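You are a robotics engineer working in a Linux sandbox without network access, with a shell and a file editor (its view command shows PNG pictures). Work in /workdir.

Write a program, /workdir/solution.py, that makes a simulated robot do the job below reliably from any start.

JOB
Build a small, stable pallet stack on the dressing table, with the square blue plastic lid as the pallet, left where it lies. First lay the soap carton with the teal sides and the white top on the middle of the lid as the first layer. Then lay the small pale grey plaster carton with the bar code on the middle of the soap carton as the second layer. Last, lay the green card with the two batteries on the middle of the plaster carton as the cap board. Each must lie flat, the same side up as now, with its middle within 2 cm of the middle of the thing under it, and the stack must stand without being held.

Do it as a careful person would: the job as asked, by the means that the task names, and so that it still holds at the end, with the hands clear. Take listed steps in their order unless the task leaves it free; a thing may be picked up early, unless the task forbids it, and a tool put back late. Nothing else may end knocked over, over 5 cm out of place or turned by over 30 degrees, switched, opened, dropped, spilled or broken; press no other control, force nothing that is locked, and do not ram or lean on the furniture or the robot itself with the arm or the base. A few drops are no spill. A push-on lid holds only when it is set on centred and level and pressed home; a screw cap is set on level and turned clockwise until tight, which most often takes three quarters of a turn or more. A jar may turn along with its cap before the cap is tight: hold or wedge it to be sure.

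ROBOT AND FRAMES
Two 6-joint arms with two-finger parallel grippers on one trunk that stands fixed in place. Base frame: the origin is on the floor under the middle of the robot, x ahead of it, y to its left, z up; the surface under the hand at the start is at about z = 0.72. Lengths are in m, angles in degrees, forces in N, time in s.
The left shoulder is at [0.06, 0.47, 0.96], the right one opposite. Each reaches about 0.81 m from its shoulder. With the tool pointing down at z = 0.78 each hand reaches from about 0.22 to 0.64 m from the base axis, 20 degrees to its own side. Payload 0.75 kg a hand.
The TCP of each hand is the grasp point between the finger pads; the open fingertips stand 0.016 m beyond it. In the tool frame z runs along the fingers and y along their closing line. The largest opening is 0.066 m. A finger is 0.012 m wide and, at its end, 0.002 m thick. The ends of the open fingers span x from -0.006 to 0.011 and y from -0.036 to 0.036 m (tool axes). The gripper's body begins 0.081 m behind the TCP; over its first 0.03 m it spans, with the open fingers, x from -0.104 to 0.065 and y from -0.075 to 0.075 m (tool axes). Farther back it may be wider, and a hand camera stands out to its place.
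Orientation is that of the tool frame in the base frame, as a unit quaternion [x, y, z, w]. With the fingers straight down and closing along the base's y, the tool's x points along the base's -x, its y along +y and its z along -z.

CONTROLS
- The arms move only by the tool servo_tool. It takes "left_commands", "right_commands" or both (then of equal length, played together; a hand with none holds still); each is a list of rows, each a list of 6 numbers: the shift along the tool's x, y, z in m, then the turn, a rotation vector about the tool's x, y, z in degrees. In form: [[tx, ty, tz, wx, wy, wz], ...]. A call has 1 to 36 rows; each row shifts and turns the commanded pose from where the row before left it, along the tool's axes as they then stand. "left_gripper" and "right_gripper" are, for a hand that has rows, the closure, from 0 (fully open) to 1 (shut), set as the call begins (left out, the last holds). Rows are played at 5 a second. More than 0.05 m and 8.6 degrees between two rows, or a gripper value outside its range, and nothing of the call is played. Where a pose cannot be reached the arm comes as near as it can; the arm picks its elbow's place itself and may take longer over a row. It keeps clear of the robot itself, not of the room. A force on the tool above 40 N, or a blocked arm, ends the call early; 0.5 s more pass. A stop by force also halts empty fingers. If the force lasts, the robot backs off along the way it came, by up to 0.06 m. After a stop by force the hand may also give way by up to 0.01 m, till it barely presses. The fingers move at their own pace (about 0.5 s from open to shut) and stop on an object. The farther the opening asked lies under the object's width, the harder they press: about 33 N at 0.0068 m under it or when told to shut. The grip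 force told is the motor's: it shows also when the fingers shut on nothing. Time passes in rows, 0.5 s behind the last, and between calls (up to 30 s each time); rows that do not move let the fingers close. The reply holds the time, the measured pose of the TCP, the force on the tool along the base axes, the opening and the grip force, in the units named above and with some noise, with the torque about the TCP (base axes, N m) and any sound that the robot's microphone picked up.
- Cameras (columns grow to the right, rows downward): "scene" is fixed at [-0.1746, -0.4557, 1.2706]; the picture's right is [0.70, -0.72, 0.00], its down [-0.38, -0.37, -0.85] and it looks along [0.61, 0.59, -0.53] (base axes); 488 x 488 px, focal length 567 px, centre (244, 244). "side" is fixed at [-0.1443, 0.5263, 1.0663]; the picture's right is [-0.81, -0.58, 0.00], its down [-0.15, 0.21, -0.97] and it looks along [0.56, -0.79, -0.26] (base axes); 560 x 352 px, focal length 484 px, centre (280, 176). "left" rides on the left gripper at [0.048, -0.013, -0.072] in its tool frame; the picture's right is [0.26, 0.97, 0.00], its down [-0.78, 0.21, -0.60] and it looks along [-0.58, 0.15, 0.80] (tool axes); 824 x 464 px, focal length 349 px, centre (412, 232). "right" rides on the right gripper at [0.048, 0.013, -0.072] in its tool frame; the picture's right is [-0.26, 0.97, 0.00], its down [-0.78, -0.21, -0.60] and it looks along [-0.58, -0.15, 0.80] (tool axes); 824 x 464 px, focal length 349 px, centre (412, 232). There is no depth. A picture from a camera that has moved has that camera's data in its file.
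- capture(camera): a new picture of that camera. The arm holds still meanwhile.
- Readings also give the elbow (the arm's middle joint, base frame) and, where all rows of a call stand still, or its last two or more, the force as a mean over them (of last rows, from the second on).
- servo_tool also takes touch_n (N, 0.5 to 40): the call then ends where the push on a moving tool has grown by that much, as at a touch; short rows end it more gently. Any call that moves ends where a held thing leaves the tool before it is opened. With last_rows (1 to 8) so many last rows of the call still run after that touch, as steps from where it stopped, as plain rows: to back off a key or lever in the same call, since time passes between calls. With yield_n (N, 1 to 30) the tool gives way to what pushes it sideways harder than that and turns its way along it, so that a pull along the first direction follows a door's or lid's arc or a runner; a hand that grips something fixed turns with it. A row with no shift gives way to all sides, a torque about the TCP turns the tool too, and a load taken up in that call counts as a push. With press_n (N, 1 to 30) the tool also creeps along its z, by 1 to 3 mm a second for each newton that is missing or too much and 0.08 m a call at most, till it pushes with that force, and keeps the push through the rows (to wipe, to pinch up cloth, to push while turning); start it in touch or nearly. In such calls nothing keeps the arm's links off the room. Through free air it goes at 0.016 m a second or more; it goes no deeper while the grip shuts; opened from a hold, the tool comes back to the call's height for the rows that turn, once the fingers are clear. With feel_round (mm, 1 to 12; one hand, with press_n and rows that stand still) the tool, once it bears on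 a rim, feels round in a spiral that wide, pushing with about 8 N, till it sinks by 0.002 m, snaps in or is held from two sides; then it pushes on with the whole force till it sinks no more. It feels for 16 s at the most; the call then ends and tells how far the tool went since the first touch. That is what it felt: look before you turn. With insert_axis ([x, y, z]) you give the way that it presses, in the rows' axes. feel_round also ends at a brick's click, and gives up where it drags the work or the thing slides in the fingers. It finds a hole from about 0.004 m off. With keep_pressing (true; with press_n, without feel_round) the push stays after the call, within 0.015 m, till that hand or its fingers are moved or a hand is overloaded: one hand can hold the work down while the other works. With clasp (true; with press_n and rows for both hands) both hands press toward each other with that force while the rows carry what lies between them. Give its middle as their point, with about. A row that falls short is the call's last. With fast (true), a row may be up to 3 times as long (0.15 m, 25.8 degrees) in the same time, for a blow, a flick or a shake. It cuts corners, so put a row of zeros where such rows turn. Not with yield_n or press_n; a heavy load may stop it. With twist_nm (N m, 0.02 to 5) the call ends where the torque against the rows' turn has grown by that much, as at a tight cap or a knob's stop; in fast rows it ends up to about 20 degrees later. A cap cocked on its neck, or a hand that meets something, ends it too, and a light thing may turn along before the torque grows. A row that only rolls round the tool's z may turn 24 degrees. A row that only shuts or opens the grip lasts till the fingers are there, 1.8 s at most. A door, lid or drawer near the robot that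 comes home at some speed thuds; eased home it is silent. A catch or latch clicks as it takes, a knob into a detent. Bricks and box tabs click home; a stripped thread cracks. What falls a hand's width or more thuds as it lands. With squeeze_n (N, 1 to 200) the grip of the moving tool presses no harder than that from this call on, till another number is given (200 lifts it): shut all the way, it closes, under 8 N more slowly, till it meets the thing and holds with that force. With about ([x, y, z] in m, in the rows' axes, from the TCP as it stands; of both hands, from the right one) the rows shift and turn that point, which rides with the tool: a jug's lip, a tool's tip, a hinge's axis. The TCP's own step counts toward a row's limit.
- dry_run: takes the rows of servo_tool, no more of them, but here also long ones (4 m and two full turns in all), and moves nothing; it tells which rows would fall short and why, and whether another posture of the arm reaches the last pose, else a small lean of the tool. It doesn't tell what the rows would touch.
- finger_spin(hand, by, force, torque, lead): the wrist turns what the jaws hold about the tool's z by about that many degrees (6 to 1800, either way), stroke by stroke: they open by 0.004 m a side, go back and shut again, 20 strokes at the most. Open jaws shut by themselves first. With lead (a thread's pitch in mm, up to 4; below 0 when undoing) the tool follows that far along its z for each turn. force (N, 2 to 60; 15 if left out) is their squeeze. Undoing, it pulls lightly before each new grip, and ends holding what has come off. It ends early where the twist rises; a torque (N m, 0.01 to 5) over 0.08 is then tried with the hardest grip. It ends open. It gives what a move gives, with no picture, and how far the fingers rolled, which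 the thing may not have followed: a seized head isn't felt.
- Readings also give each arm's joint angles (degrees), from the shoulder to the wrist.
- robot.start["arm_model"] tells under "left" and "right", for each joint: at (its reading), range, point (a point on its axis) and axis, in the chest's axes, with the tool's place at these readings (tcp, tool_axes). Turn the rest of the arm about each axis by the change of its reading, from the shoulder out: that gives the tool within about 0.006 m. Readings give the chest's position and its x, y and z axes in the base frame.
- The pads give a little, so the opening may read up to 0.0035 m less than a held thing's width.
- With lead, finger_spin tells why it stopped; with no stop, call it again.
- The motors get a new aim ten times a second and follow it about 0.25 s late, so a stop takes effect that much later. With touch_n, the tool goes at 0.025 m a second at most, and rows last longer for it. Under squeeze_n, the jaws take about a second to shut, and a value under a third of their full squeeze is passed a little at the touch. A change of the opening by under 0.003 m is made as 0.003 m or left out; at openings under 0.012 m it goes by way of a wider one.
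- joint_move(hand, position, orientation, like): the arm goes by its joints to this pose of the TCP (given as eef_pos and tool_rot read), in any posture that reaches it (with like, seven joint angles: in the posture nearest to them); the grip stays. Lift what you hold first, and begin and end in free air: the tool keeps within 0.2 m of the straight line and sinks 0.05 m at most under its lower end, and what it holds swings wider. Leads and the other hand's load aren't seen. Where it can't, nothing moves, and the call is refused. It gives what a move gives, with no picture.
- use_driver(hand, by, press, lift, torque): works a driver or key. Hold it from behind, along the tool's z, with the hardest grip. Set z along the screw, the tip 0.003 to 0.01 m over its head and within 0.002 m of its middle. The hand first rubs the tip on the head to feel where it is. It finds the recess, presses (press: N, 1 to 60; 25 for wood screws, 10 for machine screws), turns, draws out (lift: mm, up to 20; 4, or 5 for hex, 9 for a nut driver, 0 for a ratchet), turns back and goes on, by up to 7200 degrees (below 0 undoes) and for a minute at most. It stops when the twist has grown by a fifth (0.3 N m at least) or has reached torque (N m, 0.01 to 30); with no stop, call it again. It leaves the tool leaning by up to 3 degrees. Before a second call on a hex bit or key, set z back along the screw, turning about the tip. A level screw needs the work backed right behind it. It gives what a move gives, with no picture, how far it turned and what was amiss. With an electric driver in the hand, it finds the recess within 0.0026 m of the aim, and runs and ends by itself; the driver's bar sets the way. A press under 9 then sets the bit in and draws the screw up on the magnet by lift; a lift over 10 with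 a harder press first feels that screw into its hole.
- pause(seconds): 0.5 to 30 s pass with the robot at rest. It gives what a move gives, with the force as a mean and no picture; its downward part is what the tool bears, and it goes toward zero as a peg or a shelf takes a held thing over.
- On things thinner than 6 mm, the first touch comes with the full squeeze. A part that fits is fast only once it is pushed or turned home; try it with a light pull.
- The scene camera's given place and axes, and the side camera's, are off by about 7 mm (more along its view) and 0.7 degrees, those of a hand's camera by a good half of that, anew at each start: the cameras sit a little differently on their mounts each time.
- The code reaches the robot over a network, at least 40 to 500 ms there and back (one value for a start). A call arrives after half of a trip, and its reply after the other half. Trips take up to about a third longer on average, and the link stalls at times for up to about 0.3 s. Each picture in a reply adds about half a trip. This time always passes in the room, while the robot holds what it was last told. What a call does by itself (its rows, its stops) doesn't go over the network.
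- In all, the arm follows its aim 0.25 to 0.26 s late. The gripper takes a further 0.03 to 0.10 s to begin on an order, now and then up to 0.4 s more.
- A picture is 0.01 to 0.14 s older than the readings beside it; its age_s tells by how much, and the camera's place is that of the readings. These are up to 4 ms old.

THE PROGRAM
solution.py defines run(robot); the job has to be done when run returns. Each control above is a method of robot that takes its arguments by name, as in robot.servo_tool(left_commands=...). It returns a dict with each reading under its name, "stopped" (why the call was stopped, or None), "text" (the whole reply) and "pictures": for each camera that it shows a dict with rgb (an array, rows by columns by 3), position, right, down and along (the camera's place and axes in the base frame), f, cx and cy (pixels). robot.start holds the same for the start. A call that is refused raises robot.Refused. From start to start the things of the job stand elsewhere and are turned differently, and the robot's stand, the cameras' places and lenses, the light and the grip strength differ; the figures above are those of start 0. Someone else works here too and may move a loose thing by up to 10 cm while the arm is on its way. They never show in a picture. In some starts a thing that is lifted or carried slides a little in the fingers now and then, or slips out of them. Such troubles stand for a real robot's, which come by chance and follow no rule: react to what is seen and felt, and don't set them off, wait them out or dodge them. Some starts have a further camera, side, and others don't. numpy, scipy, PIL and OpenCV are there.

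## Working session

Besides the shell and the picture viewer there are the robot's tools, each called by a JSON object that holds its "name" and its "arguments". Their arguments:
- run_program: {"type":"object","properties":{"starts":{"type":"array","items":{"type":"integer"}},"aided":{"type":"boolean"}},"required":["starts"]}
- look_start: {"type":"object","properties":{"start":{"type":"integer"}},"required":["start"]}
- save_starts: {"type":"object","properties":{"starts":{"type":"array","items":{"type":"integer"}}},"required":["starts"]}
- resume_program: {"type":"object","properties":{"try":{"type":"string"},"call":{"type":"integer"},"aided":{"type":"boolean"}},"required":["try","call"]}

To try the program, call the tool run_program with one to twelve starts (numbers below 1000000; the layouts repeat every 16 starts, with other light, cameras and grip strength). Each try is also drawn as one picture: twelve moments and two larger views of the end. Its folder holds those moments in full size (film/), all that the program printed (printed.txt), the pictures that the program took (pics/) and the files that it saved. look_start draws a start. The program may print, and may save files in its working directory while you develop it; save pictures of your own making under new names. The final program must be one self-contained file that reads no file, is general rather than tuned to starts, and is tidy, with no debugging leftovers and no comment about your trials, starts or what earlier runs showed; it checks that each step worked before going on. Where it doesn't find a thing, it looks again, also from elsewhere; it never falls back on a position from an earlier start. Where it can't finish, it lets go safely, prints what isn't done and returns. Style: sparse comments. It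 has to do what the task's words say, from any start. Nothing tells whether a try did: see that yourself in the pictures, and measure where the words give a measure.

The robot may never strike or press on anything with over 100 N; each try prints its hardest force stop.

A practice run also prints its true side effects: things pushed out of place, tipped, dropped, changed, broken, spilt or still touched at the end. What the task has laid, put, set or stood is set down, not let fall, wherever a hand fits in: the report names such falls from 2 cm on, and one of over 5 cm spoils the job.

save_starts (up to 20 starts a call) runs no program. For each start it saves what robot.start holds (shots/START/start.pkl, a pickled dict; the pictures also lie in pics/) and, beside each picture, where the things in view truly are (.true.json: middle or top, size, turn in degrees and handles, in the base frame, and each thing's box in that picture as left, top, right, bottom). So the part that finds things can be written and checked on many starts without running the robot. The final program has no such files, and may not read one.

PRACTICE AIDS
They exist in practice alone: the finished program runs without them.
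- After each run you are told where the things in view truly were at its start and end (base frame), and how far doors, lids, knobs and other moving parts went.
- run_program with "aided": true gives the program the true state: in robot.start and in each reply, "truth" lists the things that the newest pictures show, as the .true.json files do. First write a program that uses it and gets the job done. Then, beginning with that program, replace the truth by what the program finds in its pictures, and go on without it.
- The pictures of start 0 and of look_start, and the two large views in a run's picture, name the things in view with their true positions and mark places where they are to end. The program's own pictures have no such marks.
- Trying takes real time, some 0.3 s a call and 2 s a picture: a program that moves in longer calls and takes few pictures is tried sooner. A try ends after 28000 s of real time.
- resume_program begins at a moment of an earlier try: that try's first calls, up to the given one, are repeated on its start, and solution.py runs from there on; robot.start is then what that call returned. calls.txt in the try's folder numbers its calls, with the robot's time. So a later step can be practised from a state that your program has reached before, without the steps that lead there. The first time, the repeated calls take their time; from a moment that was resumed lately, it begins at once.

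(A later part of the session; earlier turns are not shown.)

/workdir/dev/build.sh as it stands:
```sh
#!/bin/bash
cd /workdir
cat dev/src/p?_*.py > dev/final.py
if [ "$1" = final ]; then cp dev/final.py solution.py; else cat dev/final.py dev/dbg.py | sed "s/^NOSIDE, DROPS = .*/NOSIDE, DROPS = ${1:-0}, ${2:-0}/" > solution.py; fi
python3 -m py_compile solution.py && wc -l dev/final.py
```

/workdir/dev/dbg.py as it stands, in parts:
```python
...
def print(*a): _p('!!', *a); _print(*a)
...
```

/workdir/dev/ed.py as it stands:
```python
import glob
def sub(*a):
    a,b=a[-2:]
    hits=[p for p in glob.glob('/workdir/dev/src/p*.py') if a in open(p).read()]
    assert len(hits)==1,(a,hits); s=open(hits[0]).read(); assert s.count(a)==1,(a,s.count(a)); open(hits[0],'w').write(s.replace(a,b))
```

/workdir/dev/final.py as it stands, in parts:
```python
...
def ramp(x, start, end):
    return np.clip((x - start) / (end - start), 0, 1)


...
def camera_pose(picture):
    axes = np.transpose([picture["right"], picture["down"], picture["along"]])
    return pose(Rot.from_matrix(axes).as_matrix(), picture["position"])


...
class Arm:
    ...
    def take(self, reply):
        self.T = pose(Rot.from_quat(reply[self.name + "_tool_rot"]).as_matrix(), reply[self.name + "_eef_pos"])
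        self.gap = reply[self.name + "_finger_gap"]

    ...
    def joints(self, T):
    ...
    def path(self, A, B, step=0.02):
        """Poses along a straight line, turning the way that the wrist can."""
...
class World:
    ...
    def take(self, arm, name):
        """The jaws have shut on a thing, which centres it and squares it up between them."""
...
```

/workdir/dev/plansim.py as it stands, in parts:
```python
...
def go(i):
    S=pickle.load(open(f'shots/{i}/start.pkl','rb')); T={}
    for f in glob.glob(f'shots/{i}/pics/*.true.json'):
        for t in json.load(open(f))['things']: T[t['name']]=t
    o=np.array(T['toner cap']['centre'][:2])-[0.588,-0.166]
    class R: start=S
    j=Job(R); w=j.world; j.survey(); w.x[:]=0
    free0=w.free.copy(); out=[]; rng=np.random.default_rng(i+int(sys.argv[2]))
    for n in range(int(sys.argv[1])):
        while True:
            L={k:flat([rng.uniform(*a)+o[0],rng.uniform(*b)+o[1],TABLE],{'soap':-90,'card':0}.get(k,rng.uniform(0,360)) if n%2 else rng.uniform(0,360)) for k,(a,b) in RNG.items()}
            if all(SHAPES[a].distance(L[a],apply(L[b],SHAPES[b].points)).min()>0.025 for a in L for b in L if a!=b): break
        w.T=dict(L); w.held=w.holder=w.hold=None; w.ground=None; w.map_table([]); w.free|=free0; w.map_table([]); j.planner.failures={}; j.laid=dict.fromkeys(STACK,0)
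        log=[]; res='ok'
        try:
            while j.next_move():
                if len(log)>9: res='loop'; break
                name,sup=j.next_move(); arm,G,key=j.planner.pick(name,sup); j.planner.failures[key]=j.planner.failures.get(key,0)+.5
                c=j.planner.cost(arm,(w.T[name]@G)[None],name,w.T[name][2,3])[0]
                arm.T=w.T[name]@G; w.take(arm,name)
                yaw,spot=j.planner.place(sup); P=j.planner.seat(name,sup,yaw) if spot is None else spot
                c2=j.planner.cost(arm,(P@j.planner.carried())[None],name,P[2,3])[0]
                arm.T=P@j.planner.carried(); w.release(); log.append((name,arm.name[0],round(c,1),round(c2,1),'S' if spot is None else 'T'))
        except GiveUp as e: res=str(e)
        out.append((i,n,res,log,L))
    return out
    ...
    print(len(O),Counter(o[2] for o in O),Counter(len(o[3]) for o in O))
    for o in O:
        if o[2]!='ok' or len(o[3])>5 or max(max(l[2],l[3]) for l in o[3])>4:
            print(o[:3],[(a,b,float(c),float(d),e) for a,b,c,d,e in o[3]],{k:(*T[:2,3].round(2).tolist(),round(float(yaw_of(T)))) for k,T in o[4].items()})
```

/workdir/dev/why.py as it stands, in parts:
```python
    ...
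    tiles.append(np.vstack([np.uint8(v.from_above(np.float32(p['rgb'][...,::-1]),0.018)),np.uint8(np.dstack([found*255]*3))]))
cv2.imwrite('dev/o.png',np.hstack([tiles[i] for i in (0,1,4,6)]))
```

```bash
cd /workdir; cat runs/021_start1012/pics/087_left.json; echo; sed -n 66,100p runs/021_start1012/calls.txt | tr '\n' ';'; echo; cat > dev/pics.py <<'E'
import sys,glob,json,cv2,numpy as np
d=sys.argv[1]; a,b=map(int,sys.argv[2:4]); tiles=[]
for f in sorted(glob.glob(f'runs/{d}/pics/*.png')):
    n=int(f.split('/')[-1][:3])
    if a<=n<=b:
        im=cv2.imread(f); j=json.load(open(f[:-3]+'json'))
        if im.shape[1]==824: im=im[:,100:724]
        s=330/im.shape[0]; im=cv2.resize(im,None,fx=s,fy=s,interpolation=cv2.INTER_AREA)[:,:444]; im=np.pad(im,((0,0),(0,444-im.shape[1]),(0,0)))
        cv2.putText(im,f.split('/')[-1][:-4]+' '+str(np.round(j['position'],3).tolist()),(5,18),0,0.5,(255,0,255),2); tiles.append(im)
c=3; tiles+=[tiles[0]*0]*(-len(tiles)%c)
cv2.imwrite('dev/o.png',np.vstack([np.hstack(tiles[i:i+c]) for i in range(0,len(tiles),c)]))
E
python3 dev/pics.py 021_start1012 70 107; grep -v ' mv ' runs/022_start1014/notes.txt | grep -B8 -A6 'place has' | cut -c1-180
```

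```text
{"position": [0.3457, -0.0192, 0.8884], "right": [0.6877, 0.7109, -0.1471], "down": [0.5566, -0.3863, 0.7356], "along": [0.4661, -0.5877, -0.6614], "f": 348.9, "cx": 412.0, "cy": 232.0, "age_s": 0.087}
66 140.1 s servo_tool;67 141.3 s servo_tool;68 142.3 s servo_tool;69 142.4 s capture;70 147.6 s servo_tool;71 147.7 s capture;72 152.4 s servo_tool;73 153.4 s servo_tool;74 154.3 s servo_tool;75 154.4 s capture;76 155.2 s capture;77 156.5 s servo_tool;78 157.3 s servo_tool;79 158.1 s servo_tool;80 158.9 s servo_tool;81 159.8 s servo_tool;82 159.9 s capture;83 161.5 s servo_tool;84 162.5 s servo_tool;85 164.1 s servo_tool;86 167.8 s servo_tool;87 167.9 s capture;88 176.5 s servo_tool;89 182.2 s servo_tool;90 190.0 s servo_tool;91 193.2 s servo_tool;92 194.4 s servo_tool;93 194.6 s capture;94 198.3 s servo_tool;95 198.4 s capture;96 199.9 s servo_tool;97 200.0 s capture;98 202.2 s servo_tool;99 203.5 s servo_tool;100 203.6 s capture;
     find card scene True [ 371. -272.  720.] tilt 0
PICK soap -> lid left [180.   0.   0.] cost 0.0 0.4s
  5 pick8          le |+1.05/1.0 |+1.03/1.0  -1 -0 -0 |+1.03/1.0  -1 -0 -1 |+1.05/0.6   0 -1 -1
  7 pick14.clos5   le |+0.99/0.6 |+1.04/0.9  -1 -0 -0 |+1.02/0.7  -1 -0 -1 |-   0 -1 -1
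  9 pick15.clos5   le |- |+1.00/0.9  -1 -0 -0 |+1.03/0.7  -1 -0 -1 |-   0 -1 -1
 12 put_3          le |+1.00/0.4 |H+1.03/0.8  -1  1  0 |+1.03/0.3  -1 -1 -1 |-   0 -1 -1 hold [ 2.  -0.   6.8] 0
PLACE lid None (array([392.,  16., 720.]), np.float64(59.99999999999999))
 15 put_20         le |+1.02/0.6 |H+1.05/0.7  -1 -0 -2 |-  -0 -1 -1 |-   0 -1 -1 hold [ 7.3 -0.1 24.6] 1
!! Setback: the place has moved.
 17 put_3          le |+1.02/0.5 |H+0.94/0.7  -0  0 -1 |-  -0 -1 -1 |+0.96/0.4   0 -1 -1 hold [ 7.3 -0.1 24.6] 1
PLACE lid None (array([392.,  16., 720.]), np.float64(59.99999999999999))
 20 put_20         le |+1.06/0.5 |H+0.92/0.7  -1 -0 -1 |-  -0 -1 -1 |+0.97/0.4   0 -1 -1 hold [ 7.3 -0.1 24.6] 1
 25 put_24         le |+1.05/0.5 |H+1.05/0.7  -1 -0 -1 |-  -0 -1 -1 |-   0 -1 -1 hold [ 7.1 -0.1 24.5] 2
 30 put_28         le |+1.03/0.9 |+1.04/1.0  -0 -1 -0 |+1.03/0.4  -0 -0 -1 |+0.92/1.0  -0 -0 -1
PICK soap -> lid right [  0. -10.   0.] cost 0.1 0.4s
```

View /workdir/dev/o.png

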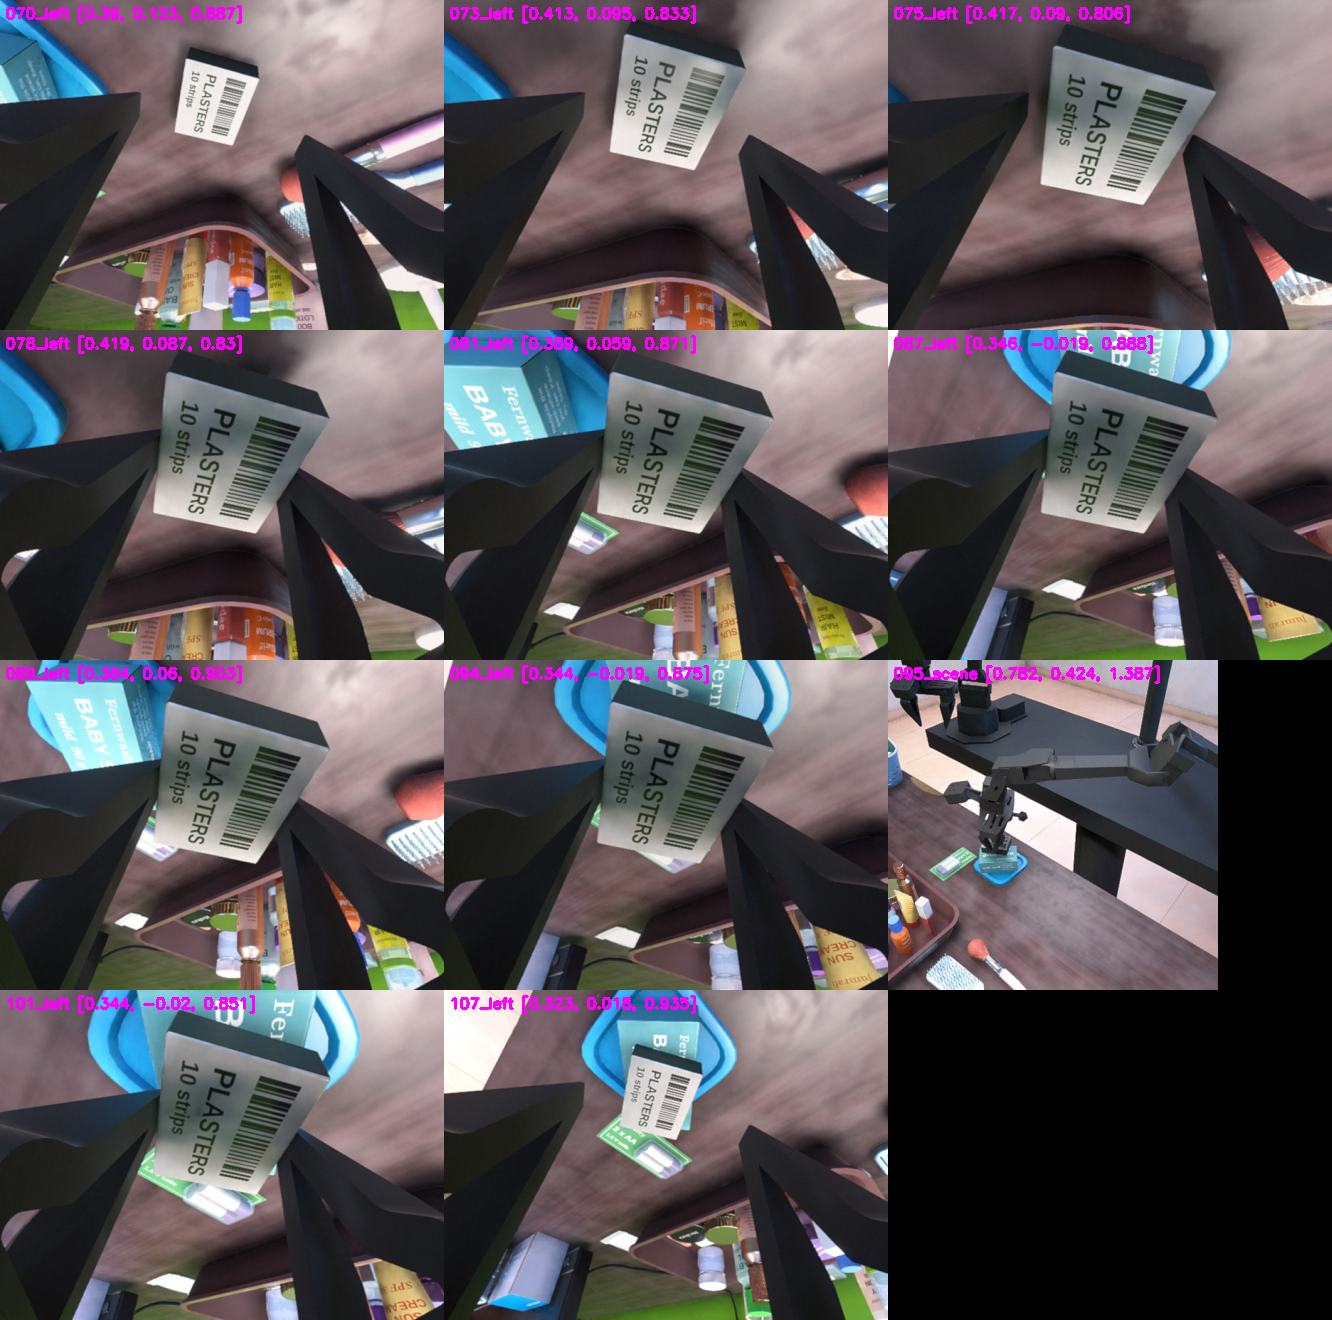

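```bash
cd /workdir; cat > solution.py <<'E'
def run(robot):
    s = robot.start
    print("stopped:", s.get("stopped"))
    print("\n".join(l for l in s["text"].split("\n") if not l.startswith(("right", "chest")))[:900])
E
python3 dev/pics.py 021_start1014 0 400; ls runs/021_start1014/pics/*.png | xargs -n1 basename | tr '\n' ' '; echo; awk '{printf "%s:%s%s ", $1,$2,substr($4,1,1)}' runs/021_start1014/calls.txt
```

```text
000_left.png 000_right.png 000_scene.png 000_side.png 007_left.png 009_left.png 012_left.png 015_left.png 019_left.png 028_left.png 034_left.png 042_right.png 045_right.png 047_right.png 051_right.png 054_right.png 058_right.png 059_scene.png 067_right.png 073_right.png 080_left.png 083_left.png 085_left.png 088_left.png 091_left.png 095_left.png 100_left.png 103_left.png 106_left.png 114_left.png 120_left.png 127_right.png 129_right.png 131_right.png 135_right.png 137_right.png 141_right.png 142_scene.png 148_right.png 153_right.png 157_right.png 161_right.png 164_right.png 168_right.png 170_right.png 172_right.png 175_right.png 182_right.png 185_right.png 189_right.png 191_right.png 194_right.png 200_right.png 203_right.png 205_right.png 207_right.png 211_right.png 213_right.png 216_right.png 217_scene.png 223_right.png 228_right.png 232_scene.png 233_side.png 
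1:10.6s 2:12.2s 3:20.0s 4:21.4s 5:21.4c 6:24.1s 7:24.2c 8:25.8s 9:25.9c 10:28.2s 11:29.6s 12:29.7c 13:36.2s 14:37.0s 15:37.0c 16:38.0s 17:39.0s 18:39.7s 19:40.7s 20:41.5s 21:42.3s 22:43.1s 23:43.1c 24:44.1s 25:45.2s 26:47.0s 27:49.0s 28:49.0c 29:57.6s 30:63.4s 31:71.2s 32:75.6s 33:75.7c 34:78.4s 35:78.5c 36:80.0s 37:80.1c 38:82.3s 39:83.5s 40:83.5c 41:89.5s 42:89.6c 43:94.4s 44:95.2s 45:95.3c 46:95.5c 47:96.7s 48:97.5s 49:98.3s 50:99.1s 51:99.8s 52:100.6s 53:100.7c 54:101.7s 55:102.9s 56:104.6s 57:107.1s 58:107.3c 59:116.1s 60:118.3s 61:126.1s 62:131.3s 63:131.3c 64:134.4s 65:134.5c 66:135.7s 67:135.8c 68:137.2s 69:139.4s 70:139.5c 71:142.6s 72:142.6c 73:145.9s 74:146.9s 75:147.7s 76:147.7c 77:149.2s 78:150.0s 79:150.8s 80:150.9c 81:152.6s 82:153.8s 83:153.8c 84:157.9s 85:158.7s 86:158.8c 87:160.1s 88:160.9s 89:161.7s 90:162.5s 91:163.3s 92:164.0s 93:164.1c 94:165.0s 95:166.4s 96:167.9s 97:171.3s 98:171.4c 99:180.2s 100:185.4s 101:193.2s 102:197.3s 103:197.4c 104:200.5s 105:200.6c 106:201.9s 107:202.0c 108:204.5s 109:205.7s 110:205.8c 111:211.3s 112:211.3c 113:216.9s 114:217.7s 115:217.7c 116:218.0c 117:219.2s 118:219.9s 119:220.7s 120:221.5s 121:222.2s 122:222.3c 123:223.3s 124:224.4s 125:225.8s 126:228.6s 127:228.7c 128:233.8s 129:235.6s 130:235.6c 131:239.0s 132:239.8s 133:240.6s 134:240.7c 135:242.5s 136:244.3s 137:244.4c 138:250.1s 139:252.3s 140:252.4c 141:255.9s 142:255.9c 143:257.3s 144:257.3c 145:259.2s 146:260.6s 147:260.6c 148:268.8s 149:270.4s 150:272.0s 151:273.3s 152:274.1s 153:274.2c 154:279.5s 155:281.4s 156:281.5c 157:285.1s 158:285.8s 159:285.9c 160:287.3s 161:287.3c 162:289.6s 163:291.0s 164:291.1c 165:297.0s 166:298.8s 167:300.2s 168:300.9s 169:301.0c 170:305.1s 171:307.4s 172:307.5c 173:311.1s 174:311.1c 175:312.5s 176:312.6c 177:314.7s 178:316.1s 179:316.1c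 180:319.6s 181:319.6c 182:324.1s 183:324.9s 184:324.9c 185:325.1c 186:326.5s 187:327.3s 188:328.1s 189:328.9s 190:329.6s 191:329.7c 192:330.7s 193:331.8s 194:333.2s 195:336.6s 196:336.6c 197:344.6s 198:346.4s 199:346.5c 200:346.9c 
```

{"name": "resume_program", "arguments": {"try": "021_start1012", "call": 67, "aided": true}}

```text
start 1012: the program ran to its end; ended at 141 s after 0 calls; force stops 1, the hardest at 40 N; side effects: plaster box is still touched; picture: runs/023_start1012/film.png
truly, at the start (base frame, m): soap box middle [0.327, 0.247, 0.737], turned -90.0 degrees; food box lid middle [0.376, -0.063, 0.724], turned -90.0 degrees; plaster box middle [0.464, 0.052, 0.729], turned -50.0 degrees; battery pack middle [0.446, -0.158, 0.728], turned 0.0 degrees; toner cap middle [0.588, -0.116, 0.844], turned -40.0 degrees; toner bottle middle [0.588, -0.116, 0.79], turned -40.0 degrees; coral lip tint cap middle [0.6, -0.037, 0.804], turned -78.0 degrees; eye cream jar lid middle [0.606, -0.163, 0.762], turned -90.0 degrees; sun cream tube middle [0.612, -0.081, 0.779], turned 105.0 degrees; violet perfume cap middle [0.64, -0.113, 0.788], turned -40.0 degrees; baby oil cap middle [0.674, -0.167, 0.837], turned -82.0 degrees; coral lip tint middle [0.6, -0.037, 0.758], turned -78.0 degrees; eye cream jar middle [0.606, -0.163, 0.745], turned -90.0 degrees; serum cap middle [0.657, -0.043, 0.81], turned -160.0 degrees; sun cream tube cap middle [0.612, -0.081, 0.733], turned 105.0 degrees; violet perfume middle [0.64, -0.113, 0.759], turned -40.0 degrees
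truly, at the end (base frame, m): soap box middle [0.381, -0.063, 0.746], turned -45.0 degrees; food box lid middle [0.376, -0.063, 0.724], turned -90.0 degrees; plaster box middle [0.383, -0.064, 0.789], turned -60.0 degrees; battery pack middle [0.446, -0.158, 0.728], turned 0.0 degrees; toner bottle middle [0.588, -0.116, 0.79], turned -40.0 degrees; toner cap middle [0.588, -0.116, 0.844], turned -40.0 degrees; coral lip tint cap middle [0.6, -0.037, 0.804], turned -78.0 degrees; coral lip tint middle [0.6, -0.037, 0.758], turned -78.0 degrees; sun cream tube middle [0.612, -0.081, 0.779], turned 105.0 degrees; sun cream tube cap middle [0.612, -0.081, 0.733], turned 105.0 degrees; eye cream jar lid middle [0.606, -0.163, 0.762], turned -90.0 degrees; eye cream jar middle [0.606, -0.163, 0.745], turned -90.0 degrees; violet perfume cap middle [0.64, -0.113, 0.788], turned -40.0 degrees; violet perfume middle [0.64, -0.113, 0.759], turned -40.0 degrees; powder brush middle [0.573, 0.133, 0.732], turned -32.0 degrees; serum cap middle [0.657, -0.043, 0.81], turned -160.0 degrees
truly, parts that move: powder compact lid turns from 0 (shut) to 110 (open) degrees: -0 at the start, -0 to -0 on the way, -0 at the end; hair dryer switch slides from 0 (shut) to 14 (open) mm: -0 at the start, -0 to -0 on the way, -0 at the end
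stopped: stopped in row 1 (left hand): the force on the tool passed its limit at 40 N (the readings are from after the stop); the commanded pose is now the measured one
time: 141.3
left_eef_pos: [0.3841, -0.0668, 0.8064]
left_tool_rot: [0.481, 0.87, -0.089, 0.065]
left_force: [14.1, -20.5, -0.1]
left_ft_torque: [0.28, 0.29, -0.04]
left_finger_gap: 0.0463
left_finger_force: 3.8
left_joint angles: [57.1, 61.3, 0.0, 38.4, 5.8, 69.0, -2.4]
left_elbow: [0.218, 0.225, 1.0519]
left joints allow a turn about the tool's z of: [170.0, -170.0]
stops so far: 1, the hardest at 40 N
stopped in row 1 (left hand): the force on the tool passed its limit at 40 N (the readings are from after the stop); the commanded pose is now the measured one
```

```bash
cd /workdir; cat > dev/fr.py <<'E'
import pickle,glob,sys,numpy as np
np.set_printoptions(precision=1,suppress=True,linewidth=200)
R=[]
for d in sorted(sum((glob.glob(f'runs/{p}*/log.pkl') for p in sys.argv[1:]),[])):
    L=pickle.load(open(d,'rb'))
    for i,e in enumerate([e for e in L if e[0] in('servo','capture')]):
        if e[0]!='servo': continue
        h='left' if 'left_commands' in e[1] else 'right'; r=e[2]
        if h+'_force' in r: R.append((r[h+'_joint angles'][3],np.linalg.norm(r[h+'_force']),r[h+'_force'][2],d.split('/')[1],i+1,bool(r['stopped'])))
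pickle.dump(R,open('dev/fr.pkl','wb'))
A=np.array([r[:3] for r in R])
for a,b in zip([0,30,35,40,45,50,60,75],[30,35,40,45,50,60,75,180]):
    m=(A[:,0]>=a)&(A[:,0]<b)
    if m.any(): print(a,b,m.sum(),np.percentile(A[m,1],[50,90,99,100]))
for r in sorted(R,key=lambda r:-r[1])[:14]: print(r)
print([r for r in R if r[5]])
E
python3 dev/fr.py 009 010 014 019 020 022; python3 dev/pics.py 021_start1014 85 106
```

```text
40 45 42 [22.2 33.1 37.7 39.4]
45 50 121 [19.1 29.6 32.3 33.4]
50 60 527 [20.3 28.5 32.  33.8]
60 75 903 [16.6 25.1 28.4 30.7]
75 180 2218 [13.2 18.7 23.4 25.5]
(41.0, np.float64(39.44160240152522), -4.2, '022_start1012', 51, False)
(40.4, np.float64(35.222294076337505), 0.8, '022_start1012', 50, False)
(42.0, np.float64(35.17655469201042), -9.3, '020_start151', 70, False)
(50.0, np.float64(33.81390246629336), -5.1, '020_start149', 80, False)
(47.0, np.float64(33.35580908927259), -7.6, '010_start110', 17, False)
(53.5, np.float64(33.33016651623571), -5.5, '009_start5', 82, False)
(42.7, np.float64(33.23281510796219), 3.5, '022_start1012', 58, False)
(43.2, np.float64(33.20060240417333), -10.0, '010_start103', 37, False)
(54.8, np.float64(32.48307251477298), -6.9, '020_start148', 92, False)
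(48.6, np.float64(32.37560810239709), 3.9, '009_start5', 75, False)
(43.8, np.float64(32.31145307781747), -5.9, '022_start1012', 62, False)
(59.1, np.float64(32.29783274462855), -8.9, '020_start148', 18, False)
(47.4, np.float64(32.12070983026371), 5.8, '009_start5', 78, False)
(50.2, np.float64(31.994530782619705), -10.1, '010_start107', 12, False)
[(65.9, np.float64(2.04939015319192), -0.2, '010_start104', 39, True), (94.5, np.float64(5.463515351859095), -1.0, '010_start104', 142, True), (73.1, np.float64(7.463913182774837), -0.1, '020_start147', 103, True), (109.0, np.float64(1.8867962264113207), 0.4, '020_start149', 95, True)]
```

View /workdir/dev/o.png

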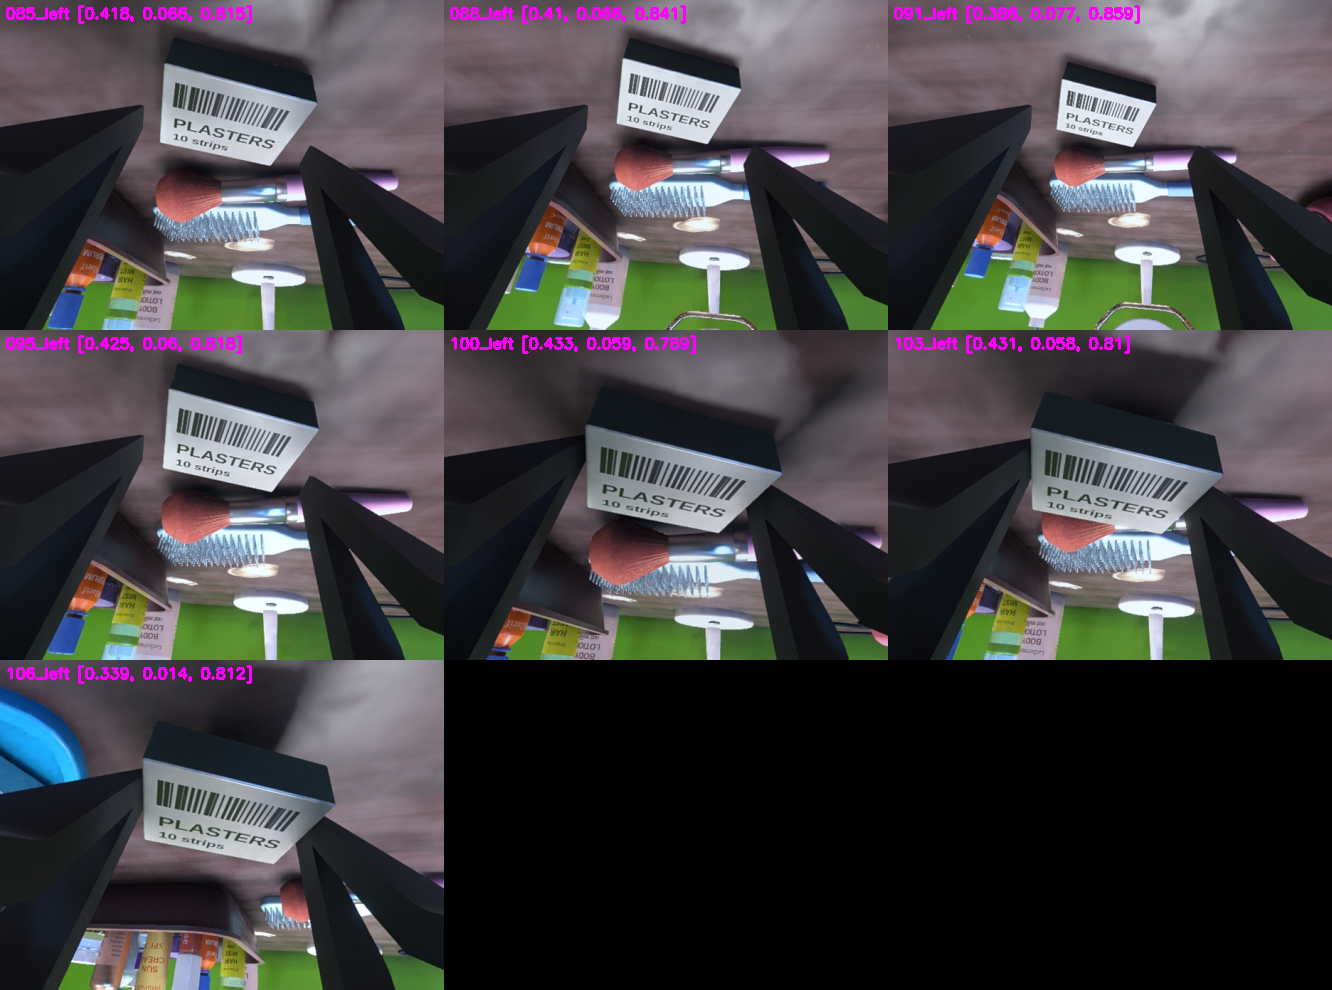

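```bash
cd /workdir; python3 - <<'E'
s=open('dev/plansim.py').read()
s=s.replace("arm.T=w.T[name]@G; w.take(arm,name)","arm.T=w.T[name]@G; e1=arm.joints(arm.T)[2]; w.take(arm,name)")
s=s.replace("'S' if spot is None else 'T'))","'S' if spot is None else 'T')); E.append((e1,arm.joints(arm.T)[2],name=='plaster' and abs(G[1,1])<.7,np.degrees(np.arccos(-G[2,2]))))")
s=s.replace("log=[]; res='ok'","log=[]; E=[]; res='ok'").replace("out.append((i,n,res,log,L))","out.append((i,n,res,log,L,E))")
s=s.replace("    for o in O:\n","    m=np.array([min(min(e[:2]) for e in o[5]) for o in O if o[5]]); print('min elbow',np.percentile(m,[0,5,10,25,50]),'<42:',(m<42).mean(),'lengthwise',np.mean([any(e[2] for e in o[5]) for o in O]),'tilt',Counter(int(round(e[3],-1)) for o in O for e in o[5]))\n    for o in O:\n")
s=s.replace("for l in o[3])>4:","for l in o[3])>6:")
open('dev/plansim.py','w').write(s)
E
export OMP_NUM_THREADS=1 OPENBLAS_NUM_THREADS=1; dev/build.sh 0 0; python3 dev/plansim.py 6 0
python3 - <<'E'
import sys; sys.path.insert(0,'dev')
from ed import sub
sub('''        return np.where(near.max(0) < 1, (near ** 2).sum(0), np.inf)
''','''        # In a stretched arm, the joints' friction reads as a force near the limit.
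        stretch = 2.5 * ramp(reach, -0.065, -0.025) ** 2
        return np.where(near.max(0) < 1, (near ** 2).sum(0) + stretch, np.inf)
''')
E
dev/build.sh 0 0; python3 dev/plansim.py 6 0
```

```text
1340 dev/final.py
96 Counter({'ok': 96}) Counter({4: 40, 3: 39, 5: 17})
min elbow [28.485 35.166 36.488 38.877 42.091] <42: 0.4791666666666667 lengthwise 0.0625 tilt Counter({0: 167, 10: 103, 20: 56, 30: 34, 40: 2})
1342 dev/final.py
96 Counter({'ok': 96}) Counter({4: 45, 3: 34, 5: 17})
min elbow [34.926 38.487 42.026 43.874 46.831] <42: 0.10416666666666667 lengthwise 0.09375 tilt Counter({0: 136, 10: 116, 20: 67, 30: 42, 40: 6})
```

```bash
cd /workdir; python3 - <<'E'
import sys; sys.path.insert(0,'dev')
from ed import sub
sub('''+ 3 * (yaw % 180 > 0)''','''+ 4.5 * (yaw % 180 > 0)''')
E
export OMP_NUM_THREADS=1 OPENBLAS_NUM_THREADS=1; dev/build.sh 1 0; python3 dev/plansim.py 6 0
```

```text
1342 dev/final.py
96 Counter({'ok': 96}) Counter({4: 46, 3: 33, 5: 17})
min elbow [34.926 38.487 41.771 43.655 46.814] <42: 0.11458333333333333 lengthwise 0.0625 tilt Counter({0: 136, 10: 119, 20: 66, 30: 41, 40: 6})
```

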